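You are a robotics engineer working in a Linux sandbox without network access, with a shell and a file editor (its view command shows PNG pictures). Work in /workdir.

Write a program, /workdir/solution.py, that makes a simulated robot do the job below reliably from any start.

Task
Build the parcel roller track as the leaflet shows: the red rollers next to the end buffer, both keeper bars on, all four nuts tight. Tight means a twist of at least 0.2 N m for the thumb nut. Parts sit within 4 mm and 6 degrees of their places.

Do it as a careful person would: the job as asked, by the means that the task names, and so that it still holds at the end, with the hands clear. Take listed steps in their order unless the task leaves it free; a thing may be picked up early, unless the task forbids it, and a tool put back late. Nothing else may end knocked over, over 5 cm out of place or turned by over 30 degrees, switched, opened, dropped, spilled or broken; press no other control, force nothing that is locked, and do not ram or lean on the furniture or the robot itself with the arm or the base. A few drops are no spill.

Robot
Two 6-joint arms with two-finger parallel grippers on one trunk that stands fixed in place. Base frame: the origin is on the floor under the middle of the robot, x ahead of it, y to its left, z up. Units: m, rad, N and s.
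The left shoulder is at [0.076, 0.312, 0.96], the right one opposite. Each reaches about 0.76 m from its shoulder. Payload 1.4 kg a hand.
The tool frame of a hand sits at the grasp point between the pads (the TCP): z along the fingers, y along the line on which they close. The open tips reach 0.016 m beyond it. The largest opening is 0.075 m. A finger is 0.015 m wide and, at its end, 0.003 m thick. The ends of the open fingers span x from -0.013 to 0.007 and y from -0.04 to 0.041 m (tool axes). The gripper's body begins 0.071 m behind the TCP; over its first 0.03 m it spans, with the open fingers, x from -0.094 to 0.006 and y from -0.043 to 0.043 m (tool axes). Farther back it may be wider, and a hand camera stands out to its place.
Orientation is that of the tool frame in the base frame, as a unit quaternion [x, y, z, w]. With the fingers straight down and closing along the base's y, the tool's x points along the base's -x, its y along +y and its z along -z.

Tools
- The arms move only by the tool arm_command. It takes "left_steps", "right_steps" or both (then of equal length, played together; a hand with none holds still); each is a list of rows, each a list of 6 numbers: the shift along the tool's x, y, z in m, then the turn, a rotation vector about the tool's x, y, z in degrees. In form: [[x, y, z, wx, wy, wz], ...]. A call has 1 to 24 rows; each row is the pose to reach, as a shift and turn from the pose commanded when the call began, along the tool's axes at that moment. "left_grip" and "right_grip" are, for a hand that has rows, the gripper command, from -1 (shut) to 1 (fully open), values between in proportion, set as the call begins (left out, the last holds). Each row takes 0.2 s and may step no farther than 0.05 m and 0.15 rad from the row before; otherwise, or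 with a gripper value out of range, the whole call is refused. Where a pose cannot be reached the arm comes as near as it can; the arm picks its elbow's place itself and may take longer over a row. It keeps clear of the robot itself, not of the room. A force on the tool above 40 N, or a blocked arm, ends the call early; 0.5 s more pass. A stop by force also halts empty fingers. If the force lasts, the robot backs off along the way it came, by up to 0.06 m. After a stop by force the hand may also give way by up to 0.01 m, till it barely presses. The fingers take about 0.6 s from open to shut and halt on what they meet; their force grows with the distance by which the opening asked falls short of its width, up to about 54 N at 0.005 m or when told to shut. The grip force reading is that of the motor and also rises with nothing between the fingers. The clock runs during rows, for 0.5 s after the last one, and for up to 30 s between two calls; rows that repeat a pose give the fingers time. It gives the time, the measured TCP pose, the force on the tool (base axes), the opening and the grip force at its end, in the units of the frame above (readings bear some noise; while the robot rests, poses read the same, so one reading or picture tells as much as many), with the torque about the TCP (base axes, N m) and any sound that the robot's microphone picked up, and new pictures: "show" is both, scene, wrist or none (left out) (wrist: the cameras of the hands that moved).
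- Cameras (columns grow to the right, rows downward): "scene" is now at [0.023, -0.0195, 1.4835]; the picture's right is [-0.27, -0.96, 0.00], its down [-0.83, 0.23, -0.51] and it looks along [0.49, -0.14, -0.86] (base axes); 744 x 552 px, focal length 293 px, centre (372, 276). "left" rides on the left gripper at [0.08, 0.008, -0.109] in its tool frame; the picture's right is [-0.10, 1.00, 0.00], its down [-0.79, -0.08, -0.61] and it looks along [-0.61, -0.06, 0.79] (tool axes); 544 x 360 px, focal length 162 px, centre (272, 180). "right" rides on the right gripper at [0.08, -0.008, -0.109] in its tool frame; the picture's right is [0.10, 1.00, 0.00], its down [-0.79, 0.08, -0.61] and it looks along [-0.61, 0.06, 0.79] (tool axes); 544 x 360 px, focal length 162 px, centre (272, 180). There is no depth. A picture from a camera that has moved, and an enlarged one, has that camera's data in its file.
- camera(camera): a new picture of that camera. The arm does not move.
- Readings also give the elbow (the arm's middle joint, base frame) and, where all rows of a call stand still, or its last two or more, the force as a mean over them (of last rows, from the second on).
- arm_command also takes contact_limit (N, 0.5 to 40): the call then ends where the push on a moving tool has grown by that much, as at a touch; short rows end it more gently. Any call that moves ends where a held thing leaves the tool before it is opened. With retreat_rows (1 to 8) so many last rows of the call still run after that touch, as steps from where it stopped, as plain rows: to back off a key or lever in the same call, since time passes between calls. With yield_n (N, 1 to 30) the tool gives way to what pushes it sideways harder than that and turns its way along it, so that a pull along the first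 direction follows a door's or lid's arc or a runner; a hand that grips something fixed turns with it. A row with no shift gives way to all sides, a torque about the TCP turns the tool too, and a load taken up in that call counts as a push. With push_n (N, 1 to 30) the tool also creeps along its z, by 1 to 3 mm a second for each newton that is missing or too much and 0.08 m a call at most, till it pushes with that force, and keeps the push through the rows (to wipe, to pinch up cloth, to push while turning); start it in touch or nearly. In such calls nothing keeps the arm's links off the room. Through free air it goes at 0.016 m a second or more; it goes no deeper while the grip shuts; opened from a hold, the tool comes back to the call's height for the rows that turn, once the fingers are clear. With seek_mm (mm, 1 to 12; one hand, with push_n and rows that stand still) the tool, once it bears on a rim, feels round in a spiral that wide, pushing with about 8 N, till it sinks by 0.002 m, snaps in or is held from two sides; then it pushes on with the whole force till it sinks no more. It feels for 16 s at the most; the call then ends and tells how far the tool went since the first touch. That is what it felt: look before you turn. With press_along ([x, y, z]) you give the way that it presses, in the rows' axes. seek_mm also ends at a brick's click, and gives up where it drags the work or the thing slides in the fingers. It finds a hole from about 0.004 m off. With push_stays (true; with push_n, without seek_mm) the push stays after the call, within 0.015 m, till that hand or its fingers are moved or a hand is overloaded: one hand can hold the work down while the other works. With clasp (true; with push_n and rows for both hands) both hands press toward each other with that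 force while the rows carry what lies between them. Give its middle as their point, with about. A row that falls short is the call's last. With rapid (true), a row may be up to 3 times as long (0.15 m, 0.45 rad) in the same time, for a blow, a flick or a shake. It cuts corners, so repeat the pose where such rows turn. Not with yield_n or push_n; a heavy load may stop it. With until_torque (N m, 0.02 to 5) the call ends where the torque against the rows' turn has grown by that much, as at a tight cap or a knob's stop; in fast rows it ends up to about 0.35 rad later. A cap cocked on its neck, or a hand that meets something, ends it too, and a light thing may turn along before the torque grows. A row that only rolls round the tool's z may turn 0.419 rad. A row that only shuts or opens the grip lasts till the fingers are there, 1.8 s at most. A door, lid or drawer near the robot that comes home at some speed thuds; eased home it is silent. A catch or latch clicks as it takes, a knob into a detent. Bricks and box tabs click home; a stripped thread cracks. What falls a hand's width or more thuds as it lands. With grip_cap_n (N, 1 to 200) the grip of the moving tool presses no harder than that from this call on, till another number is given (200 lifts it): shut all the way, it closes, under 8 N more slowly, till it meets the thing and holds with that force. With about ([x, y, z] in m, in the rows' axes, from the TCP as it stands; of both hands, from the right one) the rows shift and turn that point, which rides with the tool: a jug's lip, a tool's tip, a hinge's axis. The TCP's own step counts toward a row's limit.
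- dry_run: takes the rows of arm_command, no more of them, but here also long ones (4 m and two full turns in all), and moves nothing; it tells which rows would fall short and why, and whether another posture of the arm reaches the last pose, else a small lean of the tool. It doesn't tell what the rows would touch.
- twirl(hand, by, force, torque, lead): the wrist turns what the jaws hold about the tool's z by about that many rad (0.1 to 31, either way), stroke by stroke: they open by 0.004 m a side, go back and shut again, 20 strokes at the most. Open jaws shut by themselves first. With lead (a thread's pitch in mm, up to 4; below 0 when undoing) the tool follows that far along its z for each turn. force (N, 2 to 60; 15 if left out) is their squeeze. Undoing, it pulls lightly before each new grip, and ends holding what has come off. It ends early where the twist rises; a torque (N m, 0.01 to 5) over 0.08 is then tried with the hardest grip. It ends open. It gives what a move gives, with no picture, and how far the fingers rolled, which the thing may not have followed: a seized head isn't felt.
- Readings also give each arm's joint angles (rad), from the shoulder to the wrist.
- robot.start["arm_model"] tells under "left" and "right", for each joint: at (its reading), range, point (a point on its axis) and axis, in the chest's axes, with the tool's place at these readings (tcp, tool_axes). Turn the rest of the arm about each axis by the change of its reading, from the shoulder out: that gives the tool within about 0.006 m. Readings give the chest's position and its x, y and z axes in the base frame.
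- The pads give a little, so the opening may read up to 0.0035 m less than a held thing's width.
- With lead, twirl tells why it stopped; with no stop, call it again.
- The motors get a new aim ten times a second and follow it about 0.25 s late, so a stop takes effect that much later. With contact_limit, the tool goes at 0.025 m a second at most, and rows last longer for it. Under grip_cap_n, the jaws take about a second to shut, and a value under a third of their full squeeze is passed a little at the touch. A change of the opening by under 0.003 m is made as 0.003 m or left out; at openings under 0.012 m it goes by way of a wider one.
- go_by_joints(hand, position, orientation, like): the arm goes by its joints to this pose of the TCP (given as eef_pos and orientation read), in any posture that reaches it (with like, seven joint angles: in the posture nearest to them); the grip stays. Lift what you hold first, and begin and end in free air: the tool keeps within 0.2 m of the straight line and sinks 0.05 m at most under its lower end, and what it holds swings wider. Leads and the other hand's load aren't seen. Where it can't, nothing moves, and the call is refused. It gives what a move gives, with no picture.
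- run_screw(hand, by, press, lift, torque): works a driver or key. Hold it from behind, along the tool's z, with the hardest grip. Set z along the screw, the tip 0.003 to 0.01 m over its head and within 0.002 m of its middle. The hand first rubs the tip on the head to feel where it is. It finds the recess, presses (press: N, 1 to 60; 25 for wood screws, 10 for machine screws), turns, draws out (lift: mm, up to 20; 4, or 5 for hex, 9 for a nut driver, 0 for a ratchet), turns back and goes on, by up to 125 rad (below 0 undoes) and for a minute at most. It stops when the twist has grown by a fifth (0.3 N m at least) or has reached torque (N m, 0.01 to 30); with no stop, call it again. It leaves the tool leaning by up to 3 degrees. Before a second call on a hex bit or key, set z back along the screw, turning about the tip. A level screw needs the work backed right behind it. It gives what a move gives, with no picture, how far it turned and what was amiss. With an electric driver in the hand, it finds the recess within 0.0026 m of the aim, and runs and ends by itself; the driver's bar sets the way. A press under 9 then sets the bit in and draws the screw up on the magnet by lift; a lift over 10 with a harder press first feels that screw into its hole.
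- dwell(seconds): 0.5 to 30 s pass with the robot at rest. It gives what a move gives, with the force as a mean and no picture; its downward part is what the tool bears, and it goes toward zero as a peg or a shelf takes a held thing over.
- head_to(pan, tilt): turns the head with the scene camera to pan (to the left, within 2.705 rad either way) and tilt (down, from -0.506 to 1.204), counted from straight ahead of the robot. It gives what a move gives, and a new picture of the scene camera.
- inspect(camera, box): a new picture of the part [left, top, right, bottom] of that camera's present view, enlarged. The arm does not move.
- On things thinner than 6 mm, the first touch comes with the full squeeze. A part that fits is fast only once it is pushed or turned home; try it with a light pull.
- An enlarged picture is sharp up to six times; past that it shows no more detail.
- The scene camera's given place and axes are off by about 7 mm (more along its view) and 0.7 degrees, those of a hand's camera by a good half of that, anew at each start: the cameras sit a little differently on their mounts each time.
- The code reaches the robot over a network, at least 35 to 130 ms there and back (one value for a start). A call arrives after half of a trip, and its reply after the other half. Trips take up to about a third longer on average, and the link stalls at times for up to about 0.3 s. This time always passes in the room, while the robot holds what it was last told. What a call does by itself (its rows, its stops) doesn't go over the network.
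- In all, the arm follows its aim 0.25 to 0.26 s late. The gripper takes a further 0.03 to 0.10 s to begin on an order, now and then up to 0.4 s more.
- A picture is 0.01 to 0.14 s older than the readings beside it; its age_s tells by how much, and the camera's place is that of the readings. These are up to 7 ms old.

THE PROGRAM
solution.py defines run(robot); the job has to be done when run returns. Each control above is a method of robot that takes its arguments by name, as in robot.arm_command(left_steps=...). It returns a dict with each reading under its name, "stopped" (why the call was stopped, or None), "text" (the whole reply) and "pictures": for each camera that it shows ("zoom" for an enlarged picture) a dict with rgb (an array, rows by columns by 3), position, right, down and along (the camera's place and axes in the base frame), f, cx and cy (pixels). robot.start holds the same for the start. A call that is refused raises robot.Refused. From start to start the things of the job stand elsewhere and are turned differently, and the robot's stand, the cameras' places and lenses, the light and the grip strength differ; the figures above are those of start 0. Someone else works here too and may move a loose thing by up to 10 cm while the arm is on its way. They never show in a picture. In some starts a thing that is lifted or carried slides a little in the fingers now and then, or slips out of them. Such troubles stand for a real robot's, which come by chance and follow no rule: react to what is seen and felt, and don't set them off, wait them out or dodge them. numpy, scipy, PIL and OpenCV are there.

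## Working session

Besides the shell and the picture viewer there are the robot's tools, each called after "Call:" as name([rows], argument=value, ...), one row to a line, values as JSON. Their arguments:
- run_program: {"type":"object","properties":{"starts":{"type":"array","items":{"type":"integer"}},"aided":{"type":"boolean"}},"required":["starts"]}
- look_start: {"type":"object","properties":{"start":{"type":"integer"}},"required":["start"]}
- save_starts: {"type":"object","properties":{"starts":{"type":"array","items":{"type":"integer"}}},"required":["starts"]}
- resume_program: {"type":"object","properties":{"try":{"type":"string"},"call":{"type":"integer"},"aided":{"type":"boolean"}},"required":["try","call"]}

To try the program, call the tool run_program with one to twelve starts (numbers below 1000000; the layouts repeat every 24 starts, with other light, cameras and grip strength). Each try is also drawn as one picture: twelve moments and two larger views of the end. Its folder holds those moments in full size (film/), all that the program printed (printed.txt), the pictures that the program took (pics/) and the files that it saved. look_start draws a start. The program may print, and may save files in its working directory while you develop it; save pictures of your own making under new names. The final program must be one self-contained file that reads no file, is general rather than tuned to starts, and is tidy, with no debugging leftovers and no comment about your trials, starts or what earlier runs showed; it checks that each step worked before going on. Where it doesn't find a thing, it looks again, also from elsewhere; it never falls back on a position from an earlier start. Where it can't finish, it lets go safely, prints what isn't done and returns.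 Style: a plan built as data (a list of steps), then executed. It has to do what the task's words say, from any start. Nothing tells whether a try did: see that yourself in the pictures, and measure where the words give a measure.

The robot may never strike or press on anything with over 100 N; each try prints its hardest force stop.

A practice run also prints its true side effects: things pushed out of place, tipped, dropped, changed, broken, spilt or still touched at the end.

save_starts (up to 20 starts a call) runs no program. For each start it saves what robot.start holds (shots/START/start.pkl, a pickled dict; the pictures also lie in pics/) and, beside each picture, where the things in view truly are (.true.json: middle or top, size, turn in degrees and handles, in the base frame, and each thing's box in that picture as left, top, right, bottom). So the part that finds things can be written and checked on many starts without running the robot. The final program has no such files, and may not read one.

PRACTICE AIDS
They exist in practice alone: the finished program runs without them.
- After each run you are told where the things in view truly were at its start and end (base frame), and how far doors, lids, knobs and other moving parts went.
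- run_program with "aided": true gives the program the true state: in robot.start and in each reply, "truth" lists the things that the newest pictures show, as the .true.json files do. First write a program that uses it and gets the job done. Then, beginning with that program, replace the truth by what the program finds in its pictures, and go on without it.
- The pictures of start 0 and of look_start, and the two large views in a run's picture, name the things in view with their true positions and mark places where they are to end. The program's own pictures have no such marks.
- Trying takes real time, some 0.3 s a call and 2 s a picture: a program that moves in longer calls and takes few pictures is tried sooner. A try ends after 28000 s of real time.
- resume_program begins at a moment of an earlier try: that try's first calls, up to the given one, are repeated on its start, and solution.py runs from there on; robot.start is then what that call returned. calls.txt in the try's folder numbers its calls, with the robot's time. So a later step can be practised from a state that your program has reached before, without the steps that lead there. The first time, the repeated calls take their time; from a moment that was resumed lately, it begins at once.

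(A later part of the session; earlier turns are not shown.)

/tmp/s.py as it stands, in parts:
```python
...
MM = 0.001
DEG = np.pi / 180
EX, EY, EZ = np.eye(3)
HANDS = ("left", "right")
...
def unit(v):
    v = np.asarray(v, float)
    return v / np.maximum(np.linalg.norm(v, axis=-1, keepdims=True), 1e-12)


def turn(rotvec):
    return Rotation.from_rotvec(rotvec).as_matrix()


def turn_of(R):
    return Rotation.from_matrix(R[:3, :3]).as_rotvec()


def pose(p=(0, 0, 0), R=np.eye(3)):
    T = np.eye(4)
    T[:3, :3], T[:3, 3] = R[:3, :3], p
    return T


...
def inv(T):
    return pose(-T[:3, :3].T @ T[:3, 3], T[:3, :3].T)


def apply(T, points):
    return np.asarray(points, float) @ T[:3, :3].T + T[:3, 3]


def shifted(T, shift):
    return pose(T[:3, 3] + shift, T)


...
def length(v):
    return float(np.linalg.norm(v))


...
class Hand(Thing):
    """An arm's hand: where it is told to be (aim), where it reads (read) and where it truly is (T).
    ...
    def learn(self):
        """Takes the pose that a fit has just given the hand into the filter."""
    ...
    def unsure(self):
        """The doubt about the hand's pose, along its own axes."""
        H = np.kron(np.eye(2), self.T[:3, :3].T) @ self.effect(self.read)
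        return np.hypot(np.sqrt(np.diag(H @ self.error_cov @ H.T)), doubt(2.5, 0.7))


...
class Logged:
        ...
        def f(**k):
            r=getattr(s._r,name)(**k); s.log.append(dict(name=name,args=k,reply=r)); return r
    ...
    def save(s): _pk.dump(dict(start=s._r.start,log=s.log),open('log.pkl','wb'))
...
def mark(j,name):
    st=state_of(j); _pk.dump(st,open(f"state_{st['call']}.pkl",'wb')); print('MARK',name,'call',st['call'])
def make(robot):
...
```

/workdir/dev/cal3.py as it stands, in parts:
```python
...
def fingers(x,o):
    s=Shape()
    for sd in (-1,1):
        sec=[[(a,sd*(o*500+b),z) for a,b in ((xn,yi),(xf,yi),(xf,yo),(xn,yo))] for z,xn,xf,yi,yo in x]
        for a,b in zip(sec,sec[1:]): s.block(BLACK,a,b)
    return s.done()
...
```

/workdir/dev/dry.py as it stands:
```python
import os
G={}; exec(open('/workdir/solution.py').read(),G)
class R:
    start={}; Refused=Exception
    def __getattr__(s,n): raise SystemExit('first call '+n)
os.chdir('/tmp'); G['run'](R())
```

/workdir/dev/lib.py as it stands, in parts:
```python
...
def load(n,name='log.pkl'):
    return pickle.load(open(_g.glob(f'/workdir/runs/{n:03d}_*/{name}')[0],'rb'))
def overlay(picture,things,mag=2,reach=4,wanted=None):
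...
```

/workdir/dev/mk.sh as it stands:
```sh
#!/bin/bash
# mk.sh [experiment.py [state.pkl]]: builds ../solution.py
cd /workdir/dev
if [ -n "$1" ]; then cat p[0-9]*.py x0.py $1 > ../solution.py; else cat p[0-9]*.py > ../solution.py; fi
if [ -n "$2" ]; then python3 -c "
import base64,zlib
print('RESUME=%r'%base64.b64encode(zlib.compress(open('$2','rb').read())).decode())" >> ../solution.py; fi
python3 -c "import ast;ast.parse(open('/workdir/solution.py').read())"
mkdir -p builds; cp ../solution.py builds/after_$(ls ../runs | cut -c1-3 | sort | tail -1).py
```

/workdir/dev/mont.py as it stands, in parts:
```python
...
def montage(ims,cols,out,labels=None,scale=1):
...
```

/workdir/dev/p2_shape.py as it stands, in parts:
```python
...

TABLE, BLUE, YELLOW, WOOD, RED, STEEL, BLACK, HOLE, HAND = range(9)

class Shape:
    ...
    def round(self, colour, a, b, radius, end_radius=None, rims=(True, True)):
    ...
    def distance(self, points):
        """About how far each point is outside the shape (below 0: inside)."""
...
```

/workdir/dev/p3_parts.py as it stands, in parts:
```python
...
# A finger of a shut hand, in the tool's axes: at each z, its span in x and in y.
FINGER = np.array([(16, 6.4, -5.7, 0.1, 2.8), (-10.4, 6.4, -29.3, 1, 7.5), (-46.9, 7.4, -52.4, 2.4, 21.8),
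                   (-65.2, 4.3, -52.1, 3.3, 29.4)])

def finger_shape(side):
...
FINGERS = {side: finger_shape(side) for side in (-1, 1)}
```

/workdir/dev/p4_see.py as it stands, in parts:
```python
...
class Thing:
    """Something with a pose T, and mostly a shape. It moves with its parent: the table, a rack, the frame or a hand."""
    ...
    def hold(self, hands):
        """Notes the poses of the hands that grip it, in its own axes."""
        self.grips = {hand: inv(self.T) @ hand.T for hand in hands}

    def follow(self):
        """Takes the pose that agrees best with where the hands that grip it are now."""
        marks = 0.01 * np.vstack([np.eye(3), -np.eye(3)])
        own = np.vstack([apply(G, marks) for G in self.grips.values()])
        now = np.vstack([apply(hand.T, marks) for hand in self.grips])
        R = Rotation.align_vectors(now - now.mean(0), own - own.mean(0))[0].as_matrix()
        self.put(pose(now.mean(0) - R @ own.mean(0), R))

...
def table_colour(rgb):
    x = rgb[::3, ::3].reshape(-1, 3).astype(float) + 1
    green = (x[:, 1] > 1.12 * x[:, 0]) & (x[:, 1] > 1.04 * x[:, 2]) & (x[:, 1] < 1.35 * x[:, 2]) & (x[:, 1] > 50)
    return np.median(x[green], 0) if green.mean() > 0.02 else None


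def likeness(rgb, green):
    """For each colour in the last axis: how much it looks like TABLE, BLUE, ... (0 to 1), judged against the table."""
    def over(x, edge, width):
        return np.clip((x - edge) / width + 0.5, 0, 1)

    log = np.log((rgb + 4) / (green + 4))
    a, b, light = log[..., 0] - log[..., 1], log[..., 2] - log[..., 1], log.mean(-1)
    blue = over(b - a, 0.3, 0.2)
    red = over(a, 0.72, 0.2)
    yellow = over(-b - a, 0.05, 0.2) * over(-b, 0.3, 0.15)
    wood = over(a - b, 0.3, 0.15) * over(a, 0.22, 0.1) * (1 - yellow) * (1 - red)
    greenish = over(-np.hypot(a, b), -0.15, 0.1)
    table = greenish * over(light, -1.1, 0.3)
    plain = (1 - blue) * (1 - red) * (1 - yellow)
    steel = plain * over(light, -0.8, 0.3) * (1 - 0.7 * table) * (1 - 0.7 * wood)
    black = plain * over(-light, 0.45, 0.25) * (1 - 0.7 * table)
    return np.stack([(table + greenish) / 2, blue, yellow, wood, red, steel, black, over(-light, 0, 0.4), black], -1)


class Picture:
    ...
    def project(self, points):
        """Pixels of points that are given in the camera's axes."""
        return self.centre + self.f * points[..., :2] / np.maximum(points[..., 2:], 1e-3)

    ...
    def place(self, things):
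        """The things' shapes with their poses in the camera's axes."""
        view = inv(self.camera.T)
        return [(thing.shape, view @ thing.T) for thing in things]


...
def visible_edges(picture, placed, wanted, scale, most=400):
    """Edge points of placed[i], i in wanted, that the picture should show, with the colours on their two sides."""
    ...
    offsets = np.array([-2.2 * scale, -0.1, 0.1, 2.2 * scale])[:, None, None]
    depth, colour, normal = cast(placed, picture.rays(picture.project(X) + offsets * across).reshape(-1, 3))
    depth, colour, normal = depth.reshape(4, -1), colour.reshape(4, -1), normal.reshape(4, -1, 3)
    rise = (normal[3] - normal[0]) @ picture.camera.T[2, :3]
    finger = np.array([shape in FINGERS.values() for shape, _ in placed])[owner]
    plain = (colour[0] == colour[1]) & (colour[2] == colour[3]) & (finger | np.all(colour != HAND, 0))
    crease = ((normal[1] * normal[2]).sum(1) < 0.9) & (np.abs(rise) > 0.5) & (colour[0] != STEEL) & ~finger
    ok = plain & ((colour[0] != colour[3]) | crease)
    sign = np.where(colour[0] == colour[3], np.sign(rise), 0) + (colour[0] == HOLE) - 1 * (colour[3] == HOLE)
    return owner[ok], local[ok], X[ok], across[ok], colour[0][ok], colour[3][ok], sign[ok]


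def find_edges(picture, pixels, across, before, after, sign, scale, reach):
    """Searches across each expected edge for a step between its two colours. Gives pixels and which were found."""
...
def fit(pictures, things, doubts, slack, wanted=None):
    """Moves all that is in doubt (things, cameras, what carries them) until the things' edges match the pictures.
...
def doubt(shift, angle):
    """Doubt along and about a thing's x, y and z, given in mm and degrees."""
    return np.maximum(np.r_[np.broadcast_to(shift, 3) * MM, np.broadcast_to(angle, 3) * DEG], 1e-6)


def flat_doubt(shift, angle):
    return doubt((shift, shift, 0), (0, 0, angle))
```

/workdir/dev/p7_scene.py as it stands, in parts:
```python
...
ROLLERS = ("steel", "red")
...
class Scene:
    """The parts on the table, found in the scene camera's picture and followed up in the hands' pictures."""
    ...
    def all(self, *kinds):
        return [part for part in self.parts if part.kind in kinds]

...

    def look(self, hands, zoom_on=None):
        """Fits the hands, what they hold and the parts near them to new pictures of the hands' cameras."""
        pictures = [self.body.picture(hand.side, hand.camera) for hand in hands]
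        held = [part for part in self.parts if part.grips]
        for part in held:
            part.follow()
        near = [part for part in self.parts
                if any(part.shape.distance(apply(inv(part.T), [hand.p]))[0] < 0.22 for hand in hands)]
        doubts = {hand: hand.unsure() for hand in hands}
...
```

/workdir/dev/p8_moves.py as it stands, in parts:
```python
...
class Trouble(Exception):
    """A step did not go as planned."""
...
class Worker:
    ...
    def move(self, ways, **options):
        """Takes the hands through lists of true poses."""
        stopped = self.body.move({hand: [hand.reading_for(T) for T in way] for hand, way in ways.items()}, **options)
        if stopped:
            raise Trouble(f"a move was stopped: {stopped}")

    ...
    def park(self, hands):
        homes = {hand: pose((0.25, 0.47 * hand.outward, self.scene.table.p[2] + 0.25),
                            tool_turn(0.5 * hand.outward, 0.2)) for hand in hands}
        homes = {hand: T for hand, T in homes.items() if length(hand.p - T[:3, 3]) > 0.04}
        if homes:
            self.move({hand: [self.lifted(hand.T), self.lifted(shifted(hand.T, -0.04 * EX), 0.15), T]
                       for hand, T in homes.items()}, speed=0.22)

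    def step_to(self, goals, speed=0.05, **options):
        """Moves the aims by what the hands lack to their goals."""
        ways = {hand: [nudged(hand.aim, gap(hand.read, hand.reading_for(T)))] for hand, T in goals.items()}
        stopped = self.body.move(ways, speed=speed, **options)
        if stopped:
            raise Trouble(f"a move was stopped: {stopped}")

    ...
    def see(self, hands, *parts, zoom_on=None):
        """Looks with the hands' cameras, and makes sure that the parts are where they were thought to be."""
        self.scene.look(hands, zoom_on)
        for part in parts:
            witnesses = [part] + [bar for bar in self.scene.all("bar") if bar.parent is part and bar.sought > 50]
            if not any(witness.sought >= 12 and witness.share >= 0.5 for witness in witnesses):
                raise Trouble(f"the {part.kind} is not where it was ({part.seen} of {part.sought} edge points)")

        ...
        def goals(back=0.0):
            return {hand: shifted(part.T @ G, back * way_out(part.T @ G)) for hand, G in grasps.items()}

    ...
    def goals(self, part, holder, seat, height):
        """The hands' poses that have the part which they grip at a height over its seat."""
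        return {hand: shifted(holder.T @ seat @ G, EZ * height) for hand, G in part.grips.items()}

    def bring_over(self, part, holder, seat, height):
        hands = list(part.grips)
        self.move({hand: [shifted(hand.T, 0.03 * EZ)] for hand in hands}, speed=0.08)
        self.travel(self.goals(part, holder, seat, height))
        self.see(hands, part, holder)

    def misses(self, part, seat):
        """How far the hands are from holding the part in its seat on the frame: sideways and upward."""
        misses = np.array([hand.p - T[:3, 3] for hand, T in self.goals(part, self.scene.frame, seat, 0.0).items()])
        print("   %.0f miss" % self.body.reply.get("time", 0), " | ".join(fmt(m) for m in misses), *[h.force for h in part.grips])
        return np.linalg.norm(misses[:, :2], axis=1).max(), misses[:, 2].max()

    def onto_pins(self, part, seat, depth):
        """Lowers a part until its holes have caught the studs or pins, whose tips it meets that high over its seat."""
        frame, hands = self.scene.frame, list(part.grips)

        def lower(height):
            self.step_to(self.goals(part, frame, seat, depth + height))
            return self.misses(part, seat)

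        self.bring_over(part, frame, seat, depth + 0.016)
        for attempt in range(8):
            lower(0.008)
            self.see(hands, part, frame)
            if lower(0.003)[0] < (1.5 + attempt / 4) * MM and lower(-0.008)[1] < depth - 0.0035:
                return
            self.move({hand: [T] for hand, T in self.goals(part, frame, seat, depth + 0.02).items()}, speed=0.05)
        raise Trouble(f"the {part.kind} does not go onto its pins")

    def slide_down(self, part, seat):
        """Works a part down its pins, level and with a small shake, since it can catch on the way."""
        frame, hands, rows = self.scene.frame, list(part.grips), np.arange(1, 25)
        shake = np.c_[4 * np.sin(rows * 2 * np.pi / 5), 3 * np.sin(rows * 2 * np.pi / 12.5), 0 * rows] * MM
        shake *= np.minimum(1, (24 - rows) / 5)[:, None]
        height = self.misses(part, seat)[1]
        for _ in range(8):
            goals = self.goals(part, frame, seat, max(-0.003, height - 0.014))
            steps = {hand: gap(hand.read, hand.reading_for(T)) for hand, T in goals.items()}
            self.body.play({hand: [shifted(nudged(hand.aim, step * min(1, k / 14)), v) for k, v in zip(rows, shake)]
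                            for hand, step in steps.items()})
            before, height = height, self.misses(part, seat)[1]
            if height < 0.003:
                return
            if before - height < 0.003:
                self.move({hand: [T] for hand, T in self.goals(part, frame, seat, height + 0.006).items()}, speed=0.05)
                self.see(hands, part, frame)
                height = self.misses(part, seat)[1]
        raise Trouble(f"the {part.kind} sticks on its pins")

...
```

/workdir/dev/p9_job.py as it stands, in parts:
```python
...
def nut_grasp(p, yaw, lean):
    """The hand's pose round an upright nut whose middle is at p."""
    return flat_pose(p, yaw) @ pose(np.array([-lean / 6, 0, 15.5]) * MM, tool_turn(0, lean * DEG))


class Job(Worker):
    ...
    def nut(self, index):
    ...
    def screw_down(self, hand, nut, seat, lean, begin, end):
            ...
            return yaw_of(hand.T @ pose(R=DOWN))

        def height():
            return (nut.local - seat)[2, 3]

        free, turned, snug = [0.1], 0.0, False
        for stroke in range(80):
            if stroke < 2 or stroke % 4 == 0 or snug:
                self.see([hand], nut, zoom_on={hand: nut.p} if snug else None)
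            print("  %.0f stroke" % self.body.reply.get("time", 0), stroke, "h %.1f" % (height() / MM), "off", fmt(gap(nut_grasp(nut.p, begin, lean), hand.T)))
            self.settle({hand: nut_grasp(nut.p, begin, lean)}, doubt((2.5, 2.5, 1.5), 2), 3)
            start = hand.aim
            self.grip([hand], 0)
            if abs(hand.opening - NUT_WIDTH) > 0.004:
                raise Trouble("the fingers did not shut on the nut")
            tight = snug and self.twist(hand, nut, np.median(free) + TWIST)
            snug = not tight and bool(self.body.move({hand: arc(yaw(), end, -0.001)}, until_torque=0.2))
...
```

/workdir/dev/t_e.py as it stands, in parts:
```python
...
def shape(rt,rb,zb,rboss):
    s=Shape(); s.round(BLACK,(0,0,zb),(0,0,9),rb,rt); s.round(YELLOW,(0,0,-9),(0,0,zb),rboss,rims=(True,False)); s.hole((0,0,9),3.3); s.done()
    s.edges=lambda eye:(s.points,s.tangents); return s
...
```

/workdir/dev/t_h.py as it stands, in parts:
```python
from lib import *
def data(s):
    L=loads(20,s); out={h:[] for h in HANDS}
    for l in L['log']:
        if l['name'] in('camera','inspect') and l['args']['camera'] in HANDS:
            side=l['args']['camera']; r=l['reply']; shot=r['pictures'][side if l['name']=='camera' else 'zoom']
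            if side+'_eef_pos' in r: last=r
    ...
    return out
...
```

View /tmp/m.png

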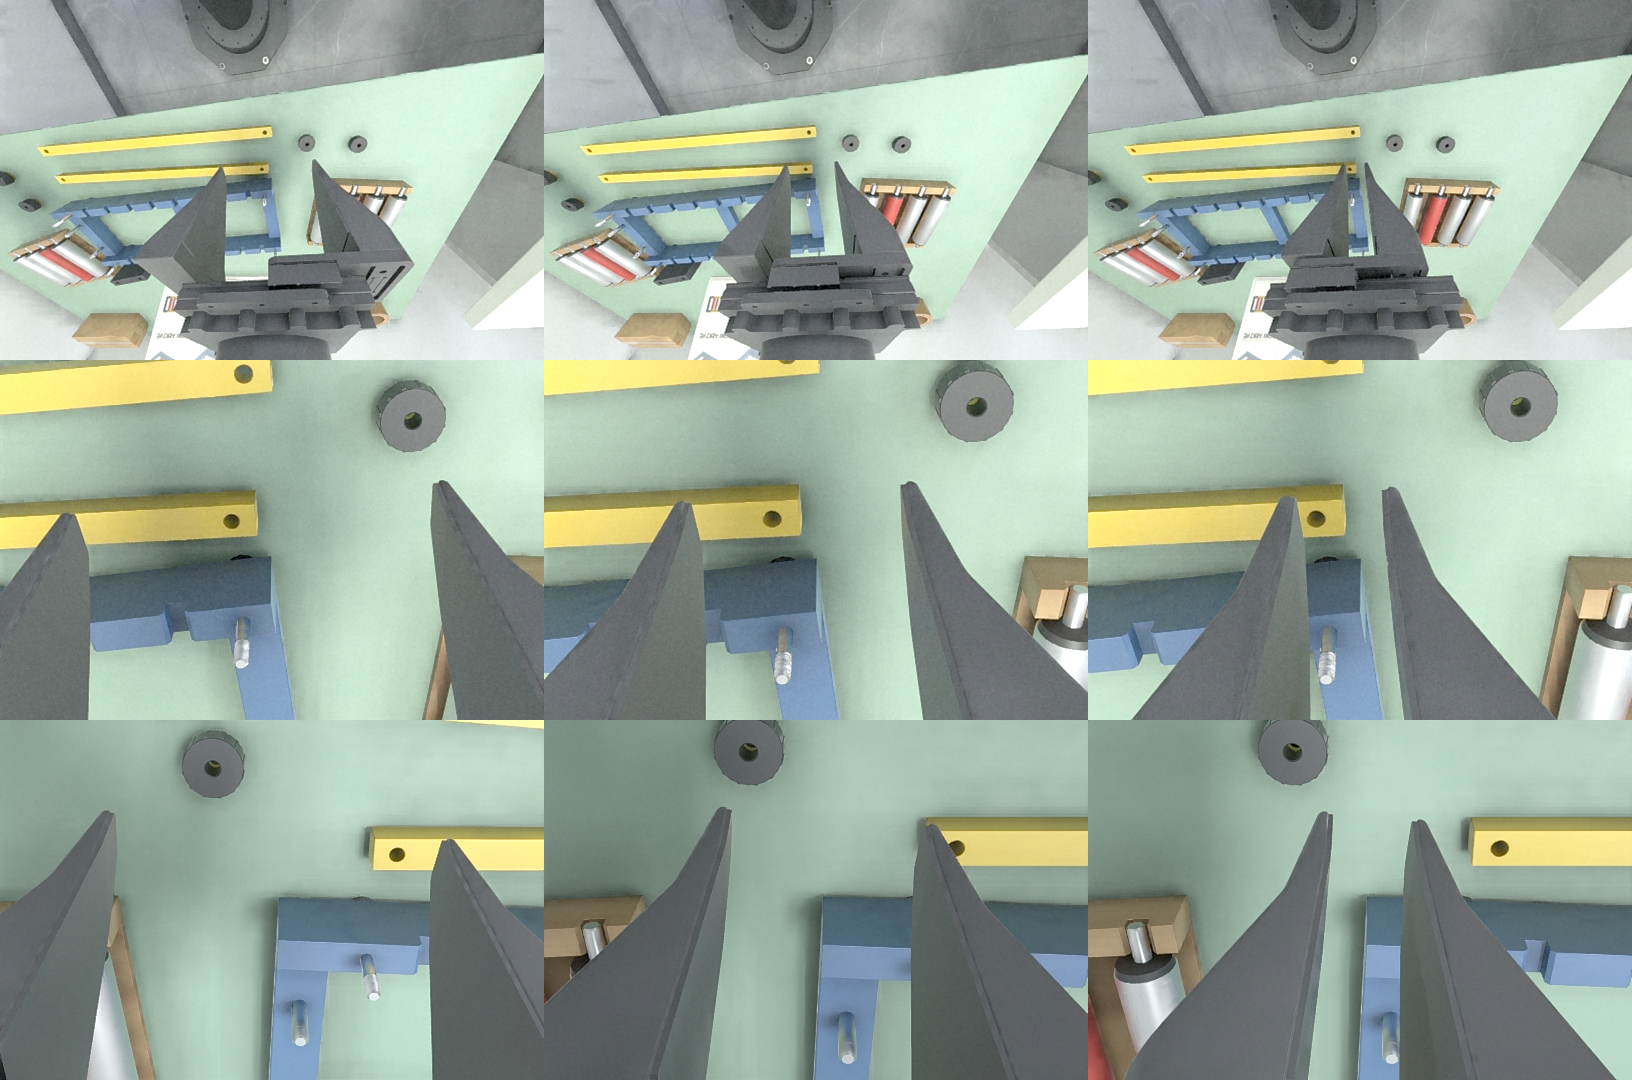

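```bash
cd /workdir/dev && python3 - <<'EOF'
def sub(f,a,b):
    s=open(f).read(); assert s.count(a)==1,(f,a,s.count(a)); open(f,'w').write(s.replace(a,b))
sub('p2_shape.py',"BLACK, HOLE, HAND = range(9)","BLACK, HOLE, HAND, NOT_HAND = range(10)")
sub('p4_see.py',"""    return np.stack([(table + greenish) / 2, blue, yellow, wood, red, steel, black, over(-light, 0, 0.4), black], -1)""",
"""    return np.stack([(table + greenish) / 2, blue, yellow, wood, red, steel, black, over(-light, 0, 0.4),
                     plain * over(-light, 0.4, 0.3), 1 - plain * over(-light, 0.55, 0.3)], -1)""")
sub('p4_see.py',"""    sign = np.where(colour[0] == colour[3]""","""    colour[(colour != HAND) & finger] = NOT_HAND
    sign = np.where(colour[0] == colour[3]""")
EOF
cat > cal4.py <<'EOF'
import lib
from lib import *
from t_h import data
from scipy.optimize import least_squares
from scipy.sparse import lil_matrix
F=np.array([(16,6.4,-5.7,0.1,2.8),(6,6.4,-14.6,.4,4.6),(-10.4,6.4,-29.3,1,7.5),(-28,6.9,-40.4,1.7,14.4),(-46.9,7.4,-52.4,2.4,21.8),(-65.2,4.3,-52.1,3.3,29.4)])
cams=[]
for s in range(8):
    d=data(s)
    for side in HANDS:
        lens=Thing('camera',d[side][2]['cam']); g=table_colour(d[side][2]['shot']['rgb'])
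        cams.append(dict(s=s,side=side,nom=lens.T,lens=lens,pics=[(Picture(x['shot'],lens,g),x['opening'],x['zoom']) for x in d[side]]))
def setup(F):
    lib.FINGER=F
    for s in (-1,1): FINGERS[s]=lib.finger_shape(s)
def things(opening):
    h=Thing('hand',np.eye(4)); return [h]+[Thing('finger',pose(EY*s*opening/2),h,FINGERS[s]) for s in (-1,1)]
def verts(F): return np.array([[(x,y,z) for x,y in ((near,pad),(far,pad),(far,back),(near,back))] for z,near,far,pad,back in F]).reshape(-1,3)*MM
E=[(4*i+j,4*i+4+j) for i in range(len(F)-1) for j in range(4)]+[(j,(j+1)%4) for j in range(4)]; E=np.array(E)
setup(F)
for c in cams:
    pic,o,_=c['pics'][2]; th=things(o)
    c['share']=fit([pic],th,{c['lens']:doubt(4,0)},(0.08,0.06,0.04,0.02),th[1:])
for rnd,reach in enumerate((10,6,4,3,3)):
    setup(F); V=verts(F); M=[]
    for ci,c in enumerate(cams):
        for pic,o,zoom in c['pics']:
            if zoom and rnd==0: continue
            th=things(o); owner,local,X,across,*lk=visible_edges(pic,pic.place(th),[1,2],1)
            found,ok=find_edges(pic,pic.project(X),across,*lk,1,(reach*1.5 if zoom else max(reach/2,2.5)))
            sg=np.where(owner==1,-1,1); P=local*np.c_[np.ones(len(sg)),sg,np.ones(len(sg))]
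            a,b=V[E[:,0]],V[E[:,1]]; t=np.clip(((P[:,None]-a)*(b-a)).sum(2)/((b-a)**2).sum(1),0,1)
            dist=np.linalg.norm(a+t[...,None]*(b-a)-P[:,None],axis=2); e=dist.argmin(1); r=np.arange(len(e))
            ok&=(dist[r,e]<1e-5)&(P[:,2]>-0.058)
            M.append(np.c_[np.full(len(e),ci),e,t[r,e],sg,np.full(len(e),o),found,across,np.full(len(e),pic.f),np.tile(pic.centre,(len(e),1)),np.full(len(e),zoom)][ok])
    M=np.vstack(M); ci=M[:,0].astype(int); e=M[:,1].astype(int); F0=F.copy() if rnd==0 else F0
    sig=np.tile([3,0.7,4,1,2.],(len(F),1)); sig[0]=(0.02,0.3,4,1,2)
    def res(x):
        Fx=x[:F.size].reshape(F.shape); V=verts(Fx); C=x[F.size:].reshape(-1,6)
        P=V[E[e,0]]*(1-M[:,2:3])+V[E[e,1]]*M[:,2:3]; P[:,1]=(P[:,1]+M[:,4]/2)*M[:,3]
        Ts=np.array([inv(c['nom']@pose(k[:3]*MM,turn(k[3:]*DEG))) for c,k in zip(cams,C)])[ci]
        X=np.einsum('nij,nj->ni',Ts[:,:3,:3],P)+Ts[:,:3,3]; px=M[:,10:12]+M[:,9:10]*X[:,:2]/X[:,2:]
        r=((M[:,5:7]-px)*M[:,7:9]).sum(1); w=0.6 if rnd>1 else 2
        res.r=r
        return np.r_[np.sign(r)*np.sqrt(np.log1p((r/w)**2))*0.5,((Fx-F0)/sig).ravel(),(C/[2.5,2.5,4,.4,.4,.4]).ravel()]
    x0=np.r_[F.ravel(),np.concatenate([np.r_[(D:=inv(c['nom'])@c['lens'].T)[:3,3]/MM,turn_of(D)/DEG] for c in cams])]
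    sp=lil_matrix((len(M)+len(x0),len(x0)),dtype=int); sp[:len(M),:F.size]=1
    for k in range(len(cams)): sp[np.flatnonzero(ci==k)[:,None],F.size+6*k+np.arange(6)]=1
    for k in range(len(x0)): sp[len(M)+k,k]=1
    from scipy.optimize._numdiff import approx_derivative,group_columns
    sp=sp.tocsr(); grp=group_columns(sp)
    x=least_squares(res,x0,jac=lambda x:approx_derivative(res,x,'2-point',abs_step=1e-5,sparsity=(sp,grp)).toarray(),max_nfev=25).x; res(x)
    F=x[:F.size].reshape(F.shape); C=x[F.size:].reshape(-1,6)
    for c,k in zip(cams,C): c['lens'].local=c['nom']@pose(k[:3]*MM,turn(k[3:]*DEG))
    print(rnd,len(M),'med res plain %.2f zoom %.2f'%(np.median(abs(res.r[M[:,12]==0])),np.median(abs(res.r[M[:,12]==1])) if rnd else 0),flush=True)
print(np.round(F,2))
for c,k in zip(cams,C): print(c['s'],c['side'],'%.2f'%c['share'],np.round(k,2))
print(C.mean(0),C.std(0))
pickle.dump((F,[(c['s'],c['side'],c['nom'],c['lens'].T) for c in cams]),open('cal4.pkl','wb'))
setup(F); ims=[]
for c in (cams[0],cams[7]):
    for pic,o,z in c['pics'][1::2]: th=things(o); ims.append(overlay(pic,th,mag=1,wanted=th[1:]))
for pic,o,z in cams[0]['pics'][::2]: th=things(o); ims.append(overlay(pic,th,mag=1,wanted=th[1:]))
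montage(ims,3,'/tmp/m.png')
EOF
time python3 cal4.py
```

```text
0 5145 med res plain 0.28 zoom 0.00
1 10569 med res plain 0.30 zoom 0.24
2 10731 med res plain 0.29 zoom 0.19
3 10774 med res plain 0.29 zoom 0.18
4 10553 med res plain 0.28 zoom 0.18
[[ 16.     6.47  -4.77   0.08   2.76]
 [  2.91   6.3  -16.44   0.04   5.22]
 [-11.25   6.7  -29.05   0.88   7.57]
 [-27.16   6.47 -44.56   2.19  14.35]
 [-47.11   6.41 -53.96   2.17  22.74]
 [-66.54   5.39 -52.1    3.3   29.05]]
0 left 0.70 [ 4.2  -4.33  9.97  0.01 -0.12  0.12]
0 right 0.81 [ 2.32 -2.45 -6.87  0.6  -0.23  0.21]
1 left 0.78 [-2.27 -2.86  3.96  0.05  0.21 -0.4 ]
1 right 0.85 [ 3.9   1.9   8.33  0.16 -0.03  0.14]
2 left 0.86 [-0.09 -3.02  5.63 -0.06 -0.07 -0.1 ]
2 right 0.80 [-0.59  0.09 -2.96  0.15  0.32  0.09]
3 left 0.82 [ 2.67  0.21  2.79 -0.04  0.05 -0.09]
3 right 0.77 [-2.37  2.97 -3.28 -0.25  0.29  0.24]
4 left 0.83 [-0.81 -0.77 -3.54 -0.18 -0.25  0.26]
4 right 0.72 [ 6.39  2.29 -4.34  0.14 -0.22 -0.36]
5 left 0.76 [ 1.55 -0.74  7.33 -0.1  -0.06 -0.34]
5 right 0.74 [ 2.12  0.78 -4.96 -0.19 -0.49 -0.16]
6 left 0.78 [-3.11  2.42 -2.31  0.15  0.32 -0.31]
6 right 0.80 [-2.7  -0.79  9.   -0.3  -0.07 -0.06]
7 left 0.83 [ 0.57 -3.37 -1.67  0.2   0.07  0.14]
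7 right 0.87 [ 0.67  2.95  3.86 -0.14 -0.04  0.11]
[ 0.7785 -0.2945  1.3092  0.0121 -0.0209 -0.0322] [2.6567 2.327  5.4606 0.2144 0.2193 0.2197]
real	0m26.894s
user	0m32.732s
sys	0m0.812s
```

View /tmp/m.png

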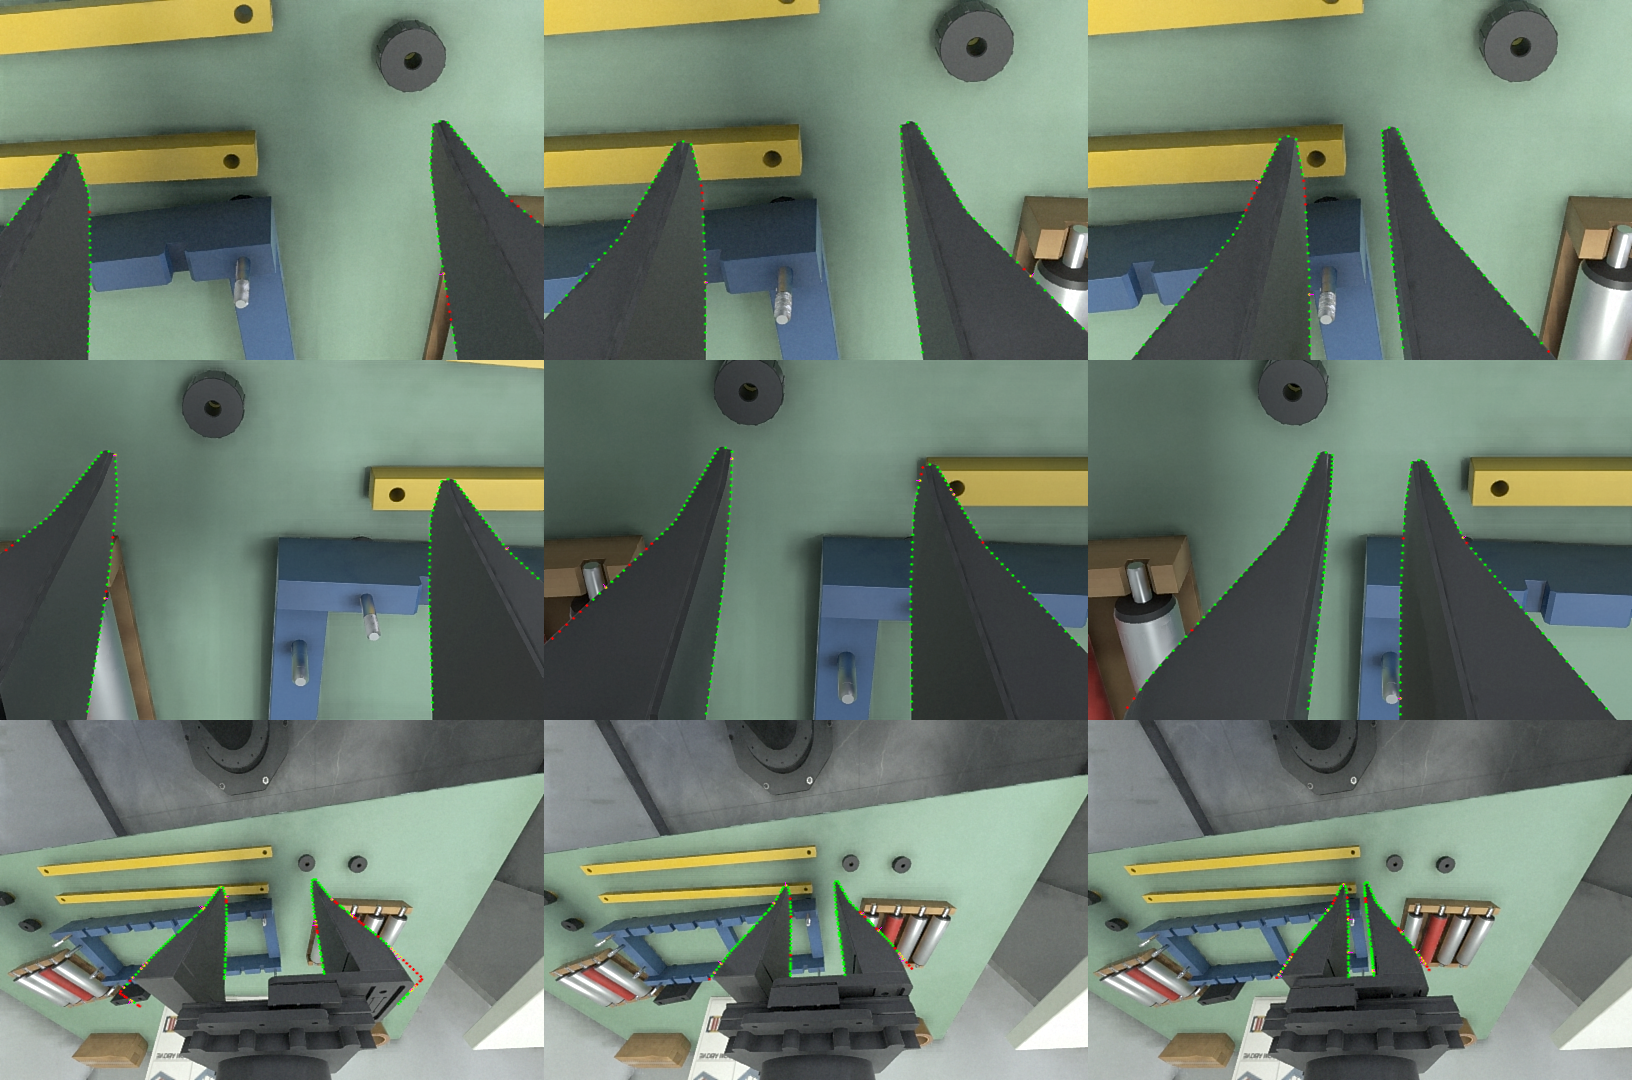

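```bash
cd /workdir/dev && python3 - <<'EOF'
def sub(f,a,b):
    s=open(f).read(); assert s.count(a)==1,(f,a,s.count(a)); open(f,'w').write(s.replace(a,b))
sub('p3_parts.py',"""FINGER = np.array([(16, 6.4, -5.7, 0.1, 2.8), (-10.4, 6.4, -29.3, 1, 7.5), (-46.9, 7.4, -52.4, 2.4, 21.8),
                   (-65.2, 4.3, -52.1, 3.3, 29.4)])""","""FINGER = np.array([(16, 6.5, -4.8, 0.1, 2.8), (2.9, 6.3, -16.4, 0.05, 5.2), (-11.2, 6.7, -29, 0.9, 7.6),
                   (-27.2, 6.5, -44.6, 2.2, 14.35), (-47.1, 6.4, -54, 2.2, 22.7), (-66.5, 5.4, -52.1, 3.3, 29)])""")
s=open('p7_scene.py').read()
a=s.index("    def look(self")
s=s[:a]+'''    def close_up(self, hand, picture, point):
        """An enlarged picture of a hand's camera, round a point."""
        centre, half = picture.project(apply(inv(hand.camera.T), point)), picture.size / 9
        centre = np.clip(centre, half, picture.size - half)
        return self.body.picture(hand.side, hand.camera, np.r_[centre - half, centre + half])

    def calibrate(self, hand, picture):
        """Finds where the camera truly sits on the hand, from the outlines of the fingers."""
        things, before = [hand] + hand.fingers, hand.camera.local
        fit([picture], things, {hand.camera: doubt((3, 3, 6), 0)}, (0.1, 0.07, 0.04, 0.02), hand.fingers)
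        pictures = [picture, self.close_up(hand, picture, hand.p)]
        share = fit(pictures, things, {hand.camera: doubt((3, 3, 6), 0.1)}, (0.02, 0.012, 0.006), hand.fingers)
        hand.calibrated = share > 0.6
        if not hand.calibrated:
            hand.camera.local = before

    def search(self, pictures, doubts, wanted, movers, slack, step, wide=False):
        """Fits from where things should be; if that does not convince, more widely and with the movers shifted."""
        before, best = {thing: thing.local for thing in doubts}, None
        for attempt, shift in enumerate([0 * EX, 0 * EX, EX, -EX, EZ, -EZ, EY, -EY][wide:], wide):
            for thing in doubts:
                thing.local = shifted(before[thing], step * shift * (thing in movers))
            share = fit(pictures, self.things, doubts, slack if attempt else slack[2:], wanted)
            agreed = best and all(length((thing.local - best[1][thing])[:3, 3]) < 2 * MM for thing in movers)
            if not best or share > best[0]:
                best = share, {thing: thing.local for thing in doubts}
            if share > (0.5 if agreed else 0.72):
                break
        for thing, local in best[1].items():
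            thing.local = local
        self.attempts.append(attempt + 1)

    def doubt_about(self, part):
        """How far a part may be from where it is thought to be, on what carries it."""
        spin = part.kind != "nut"
        if part.parent is self.table:
            return flat_doubt(2, spin)
        if part.grips:
            return doubt(3, (3, 3 * (part.kind not in ROLLERS), 3 * spin))
        return {"bar": doubt((5, 2, 2), (0, 0.5, 0.5)), "nut": doubt((0.5, 0.5, 3), (1, 1, 0)),
                "buffer": doubt((1, 1, 3), 1)}.get(part.kind, doubt((0.3, 1.5, 0.2), (0.1, 0, 0.2)))

    def look(self, hands, zoom_on=None):
        """Fits the hands, what they hold and the parts near them to new pictures of the hands' cameras."""
        pictures = [self.body.picture(hand.side, hand.camera) for hand in hands]
        for hand, picture in zip(hands, pictures):
            if not hand.calibrated and hand.opening > 0.02 and not any(hand in part.grips for part in self.parts):
                self.calibrate(hand, picture)
        held = [part for part in self.parts if part.grips]
        for part in held:
            part.follow()
        near = [part for part in self.parts
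                if any(part.shape.distance(apply(inv(part.T), [hand.p]))[0] < 0.22 for hand in hands)]
        doubts = {hand: hand.unsure() for hand in hands} | {part: self.doubt_about(part) for part in near}
        small = [part for part in near if len(part.grips) == 1]
        self.attempts = []
        self.search(pictures, {thing: d for thing, d in doubts.items() if thing not in small},
                    [part for part in near if part not in small], hands, (0.14, 0.09, 0.05, 0.025, 0.012), 0.012,
                    any(doubts[hand][3:].max() > 1.5 * DEG for hand in hands))
        for part in small:
            self.search(pictures, {part: doubts[part]}, [part], [part], (0.07, 0.04, 0.02, 0.012), 0.005)
        if zoom_on is not None:
            pictures += [self.close_up(hand, picture, zoom_on.p) for hand, picture in zip(hands, pictures)]
        share = fit(pictures, self.things, doubts, (0.012,) if zoom_on is None else (0.012, 0.006), near)
        for hand in hands:
            hand.learn()
        for part in held:
            part.hold(part.grips)
        self.pictures = pictures
        return share
'''
open('p7_scene.py','w').write(s)
sub('p9_job.py',"zoom_on={hand: nut.p} if snug else None","zoom_on=nut if snug else None")
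EOF
cat > t_i.py <<'EOF'
from lib import *
from t_h import data
F,cams=pickle.load(open('cal4.pkl','rb'))
for s,side,nom,T in cams:
    d=data(s)[side]; txt=''
    for k in (0,2):
        h=Thing('hand',np.eye(4)); h.fingers=[Thing('finger',pose(EY*sg*d[k]['opening']/2),h,FINGERS[sg]) for sg in (-1,1)]; h.camera=Thing('camera',nom,h)
        g=table_colour(d[k]['shot']['rgb']); sc=Scene(None); sc.close_up=lambda *a:Picture(d[k+1]['shot'],h.camera,g)
        sc.calibrate(h,Picture(d[k]['shot'],h.camera,g))
        txt+='  %s %.2f '%(h.calibrated,np.mean([f.share for f in h.fingers]))+str(np.round((apply(inv(h.camera.T),[0,0,.01])-apply(inv(T),[0,0,.01]))*1e3,1))
    print(s,side,txt)
EOF
python3 t_i.py
```

```text
0 left   False 0.40 [ 3.9 -4.4 10. ]  True 0.91 [ 0.  -0.1  0.6]
0 right   True 0.82 [ 0.1 -0.2 -0.1]  True 0.89 [ 0.1 -0.4  0.6]
1 left   True 0.78 [-0.3 -0.2  0.3]  True 0.81 [-0.1 -0.1  0.1]
1 right   True 0.73 [ 0.1 -0.1  0. ]  True 0.89 [ 0.  -0.1  0.2]
2 left   True 0.83 [-0.  -0.1  0.1]  True 0.88 [-0.  -0.1  0.6]
2 right   True 0.68 [-0.  0. -0.]  True 0.88 [ 0.  -0.1  0.5]
3 left   True 0.79 [-0.1  0.   0.1]  True 0.82 [-0.   0.  -0.2]
3 right   True 0.79 [ 0.  -0.   0.2]  True 0.86 [ 0.1  0.  -0.1]
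4 left   True 0.80 [0.2 0.1 0. ]  True 0.82 [ 0.1  0.2 -0. ]
4 right   True 0.64 [-0.2  0.2 -0.4]  True 0.76 [-0.1  0.3 -0.4]
5 left   True 0.83 [-0.2 -0.2  0.6]  True 0.83 [-0.1  0.2 -0.6]
5 right   True 0.67 [0.  0.2 0.1]  True 0.81 [-0.   0.5 -0.6]
6 left   True 0.80 [-0.2 -0.  -0. ]  True 0.85 [-0.1 -0.1  0.3]
6 right   True 0.78 [ 0.  -0.   0.2]  True 0.80 [-0.   0.1  0.2]
7 left   True 0.83 [ 0.  -0.1  0.2]  True 0.82 [ 0.  -0.  -0.2]
7 right   True 0.81 [ 0.1 -0.1  0.3]  True 0.90 [ 0.   0.1 -0.1]
```

```bash
cd /workdir/dev && python3 - <<'EOF'
def sub(f,a,b):
    s=open(f).read(); assert s.count(a)==1,(f,a,s.count(a)); open(f,'w').write(s.replace(a,b))
sub('p9_job.py',"[-lean / 6, 0, 15.5]","[-lean / 6, 0, 13.5]")
s=open('p8_moves.py').read()
a=s.index("    def onto_pins"); b=s.index("    def slide_down")
s=s[:a]+'''    def onto_pins(self, part, seat, depth):
        """Lowers a part until its holes have caught the studs or pins, whose tips it meets that high over its seat.

        A single camera is least sure along its line of sight, so later tries aim a little nearer and farther.
        """
        frame, hands = self.scene.frame, list(part.grips)

        def lower(height):
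            self.step_to(self.goals(part, frame, aim, depth + height))
            return self.misses(part, aim)

        self.bring_over(part, frame, seat, depth + 0.016)
        sight = unit(hands[0].camera.T[:3, 2] * (1, 1, 0)) @ frame.T[:3, :3] * (len(hands) == 1)
        for attempt, aside in enumerate((0, 0, 0, 2, -2, 0, 3.5, -3.5, 0, 0)):
            aim = shifted(seat, sight * aside * MM)
            lower(0.008)
            self.see(hands, part, frame, zoom_on=part if len(hands) == 1 else None)
            if lower(0.003)[0] < (1.5 + attempt / 4) * MM and lower(-0.008)[1] < depth - 0.0035:
                return
            self.move({hand: [T] for hand, T in self.goals(part, frame, aim, depth + 0.02).items()}, speed=0.05)
        raise Trouble(f"the {part.kind} does not go onto its pins")

'''+s[b:]
open('p8_moves.py','w').write(s)
EOF
cat > e14.py <<'EOF'
def run(robot):
    robot=Logged(robot)
    try:
        j=make(robot); s=j.scene
        for h in j.hands: h.calibrated=False; h.error_cov=h.error_cov+np.diag(Hand.SPREAD**2)*0.3
        for k in (2,3,0):
            try: j.nut(k)
            except Trouble as t: print('TROUBLE',t); break
            mark(j,'nut%d'%k)
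        else:
            j.park(j.hands); mark(j,'nuts')
    finally:
        robot.save()
EOF
ls ../runs/019_start0/*.pkl; ./mk.sh e14.py ../runs/019_start0/state_491.pkl && python3 dry.py
```

```text
../runs/019_start0/log.pkl
../runs/019_start0/state_491.pkl
nut 2 left 35 45.0 -85.0first call arm_command
```

Call:
resume_program(try="019_start0", call=491)

```text
start 0: the program ran to its end; ended at 1319 s after 395 calls; force stops 0; side effects: none; picture: runs/021_start0/film.png
truly, at the start (base frame, m): steel roller middle [0.572, 0.327, 0.765], turned -100.0 degrees; steel roller middle [0.564, 0.283, 0.765], turned -100.0 degrees; steel roller middle [0.549, 0.194, 0.765], turned -100.0 degrees; steel roller middle [0.611, -0.401, 0.765], turned -77.0 degrees; steel roller middle [0.632, -0.489, 0.765], turned -77.0 degrees; steel roller middle [0.642, -0.533, 0.765], turned -77.0 degrees; brake roller middle [0.556, 0.239, 0.765], turned -100.0 degrees; brake roller middle [0.622, -0.445, 0.765], turned -77.0 degrees; keeper bar middle [0.353, -0.084, 0.748], turned -93.0 degrees; keeper bar middle [0.412, -0.099, 0.748], turned -94.0 degrees; end buffer middle [0.677, -0.297, 0.765], turned -171.0 degrees; thumb nut middle [0.389, 0.169, 0.749], turned -17.0 degrees; thumb nut middle [0.402, 0.253, 0.749], turned -78.0 degrees; thumb nut middle [0.447, -0.409, 0.749], turned -70.0 degrees; thumb nut middle [0.382, -0.408, 0.749], turned -25.0 degrees; pen tray middle [0.02, 0.686, 0.854], turned -44.0 degrees
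truly, at the end (base frame, m): steel roller middle [0.488, -0.032, 0.78], turned -90.0 degrees; steel roller middle [0.488, 0.013, 0.78], turned -90.0 degrees; steel roller middle [0.487, 0.058, 0.78], turned -90.0 degrees; steel roller middle [0.488, -0.166, 0.78], turned -89.0 degrees; steel roller middle [0.488, -0.077, 0.78], turned -90.0 degrees; steel roller middle [0.487, -0.121, 0.78], turned -89.0 degrees; brake roller middle [0.489, -0.211, 0.78], turned -89.0 degrees; brake roller middle [0.49, -0.256, 0.78], turned -90.0 degrees; keeper bar middle [0.563, -0.098, 0.793], turned -90.0 degrees; keeper bar middle [0.412, -0.099, 0.793], turned -90.0 degrees; end buffer middle [0.677, -0.297, 0.765], turned -171.0 degrees; thumb nut middle [0.411, 0.088, 0.81], turned 18.0 degrees; thumb nut middle [0.561, 0.089, 0.81], turned -53.0 degrees; thumb nut middle [0.563, -0.285, 0.81], turned 6.0 degrees; thumb nut middle [0.413, -0.286, 0.81], turned 24.0 degrees; roller rest middle [0.618, -0.465, 0.754], turned -76.0 degrees
 ]
   1139 miss  -0.2  -0.1  20.1 [-1.3  1.8  0.7]
   1140 miss   0.2   0.3   6.6 [-2.   0.3  0.8]
  0 stroke 0 h 6.4 off  -2.5   2.1  -3.4  -0.9   0.8   0.0
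      yaw -122 Tz 0.04 lag   0.2   0.1   1.8  -0.1   0.1   0.7 [0.7 0.1 1.1] None
  0 stroke 1 h 6.1 off  -1.9  -5.1  -1.0  -0.3   0.0  -0.6
      yaw -122 Tz 0.05 lag  -1.1  -3.0   0.4  -0.6   0.0   0.3 [ 1.5 -1.2 -0.3] None
  1170 stroke 2 h 5.6 off   0.7  -0.2   0.4  -0.2  -0.0  -0.2
      yaw -122 Tz 0.06 lag  -1.1  -2.3   1.5  -0.4   0.3   0.3 [-5.4  1.2  1.6] None
  1183 stroke 3 h 5.1 off   3.2  -1.2   2.5  -0.3  -0.3  -0.2
      yaw -122 Tz 0.07 lag  -1.4  -3.1   0.1  -0.8   0.3   0.7 [ 0.9 -0.3  1. ] None
  0 stroke 4 h 4.2 off  -3.1   1.8  -1.7   0.4   0.3  -0.2
      yaw -122 Tz 0.07 lag  -1.8  -3.5   2.1  -0.9   0.5   0.7 [-3.2  2.4  1.4] None
  1212 stroke 5 h 3.7 off   1.6  -1.6   1.7  -0.3  -0.1   0.2
      yaw -122 Tz 0.08 lag  -1.7  -3.7   0.2  -0.8   0.2   0.4 [ 2.6 -1.9  2.4] None
  1225 stroke 6 h 3.2 off   1.1  -0.8   0.7  -0.2  -0.2   0.0
      yaw -122 Tz 0.04 lag  -2.1  -2.8   0.5  -0.5   0.3   0.3 [-4.9  1.8  0.7] None
  1239 stroke 7 h 2.7 off  -1.9   1.0  -0.8   0.2   0.5  -0.0
      yaw -122 Tz 0.06 lag  -1.4  -3.2   0.0  -0.7   0.2   0.5 [ 1.9 -1.7  1.8] None
  0 stroke 8 h 2.1 off   0.7   1.0  -1.1   0.0  -0.3   0.0
      yaw -122 Tz 0.06 lag  -2.1  -3.2  -0.6  -0.7   0.4   0.5 [ 3.5 -3.4  1.5] None
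  1265 stroke 9 h 1.6 off  -0.7   0.4  -0.1   0.4   0.0  -0.1
      yaw -122 Tz 0.06 lag  -1.9  -3.0   0.7  -0.6   0.2   0.4 [ 3.  -2.2  1.4] None
  1277 stroke 10 h 1.1 off  -0.5  -0.4  -1.6  -0.0  -0.0   0.1
      yaw -122 Tz 0.07 lag  -2.2  -3.5  -0.1  -0.8   0.3   0.5 [ 3.4 -1.2  0.1] None
  1291 stroke 11 h 0.6 off  -1.8   2.9  -0.4   0.4   0.4   0.1
      yaw -121 Tz 0.1 lag  -1.9  -3.0   1.8  -0.8   0.2   1.1 [ 1.9 -2.2  2.5] None
  0 stroke 12 h 0.3 off   1.5  -0.3  -0.2  -0.2  -0.3   0.1
     snug yaw 44 Tz -0.06 lag   0.0   0.0   0.0   0.0   0.0   0.0 [ 1.  -0.2 -0.5] stopped in row 3 (left hand): the torque grew by the amount asked; the commanded pose is now the measured one
  0 stroke 13 h 0.6 off   4.1  -1.0   3.3  -0.5  -0.4   0.6
      twist 0.24  -0.1  -1.0  -0.3  -0.2   0.1   2.4
      twist 0.43  -0.4  -1.3  -0.6  -0.1   0.2   3.2
      twist 0.42  -0.3  -1.1  -0.3  -0.3   0.1   3.6
      twist 0.64  -1.1  -1.7  -0.8  -0.2   0.1   4.1
     TIGHT yaw 41 Tz 0.64 lag  -1.1  -1.7  -0.8  -0.2   0.1   4.1 [-3.6 -0.1  0.3] None
MARK nut0 call 885
MARK nuts call 886
```

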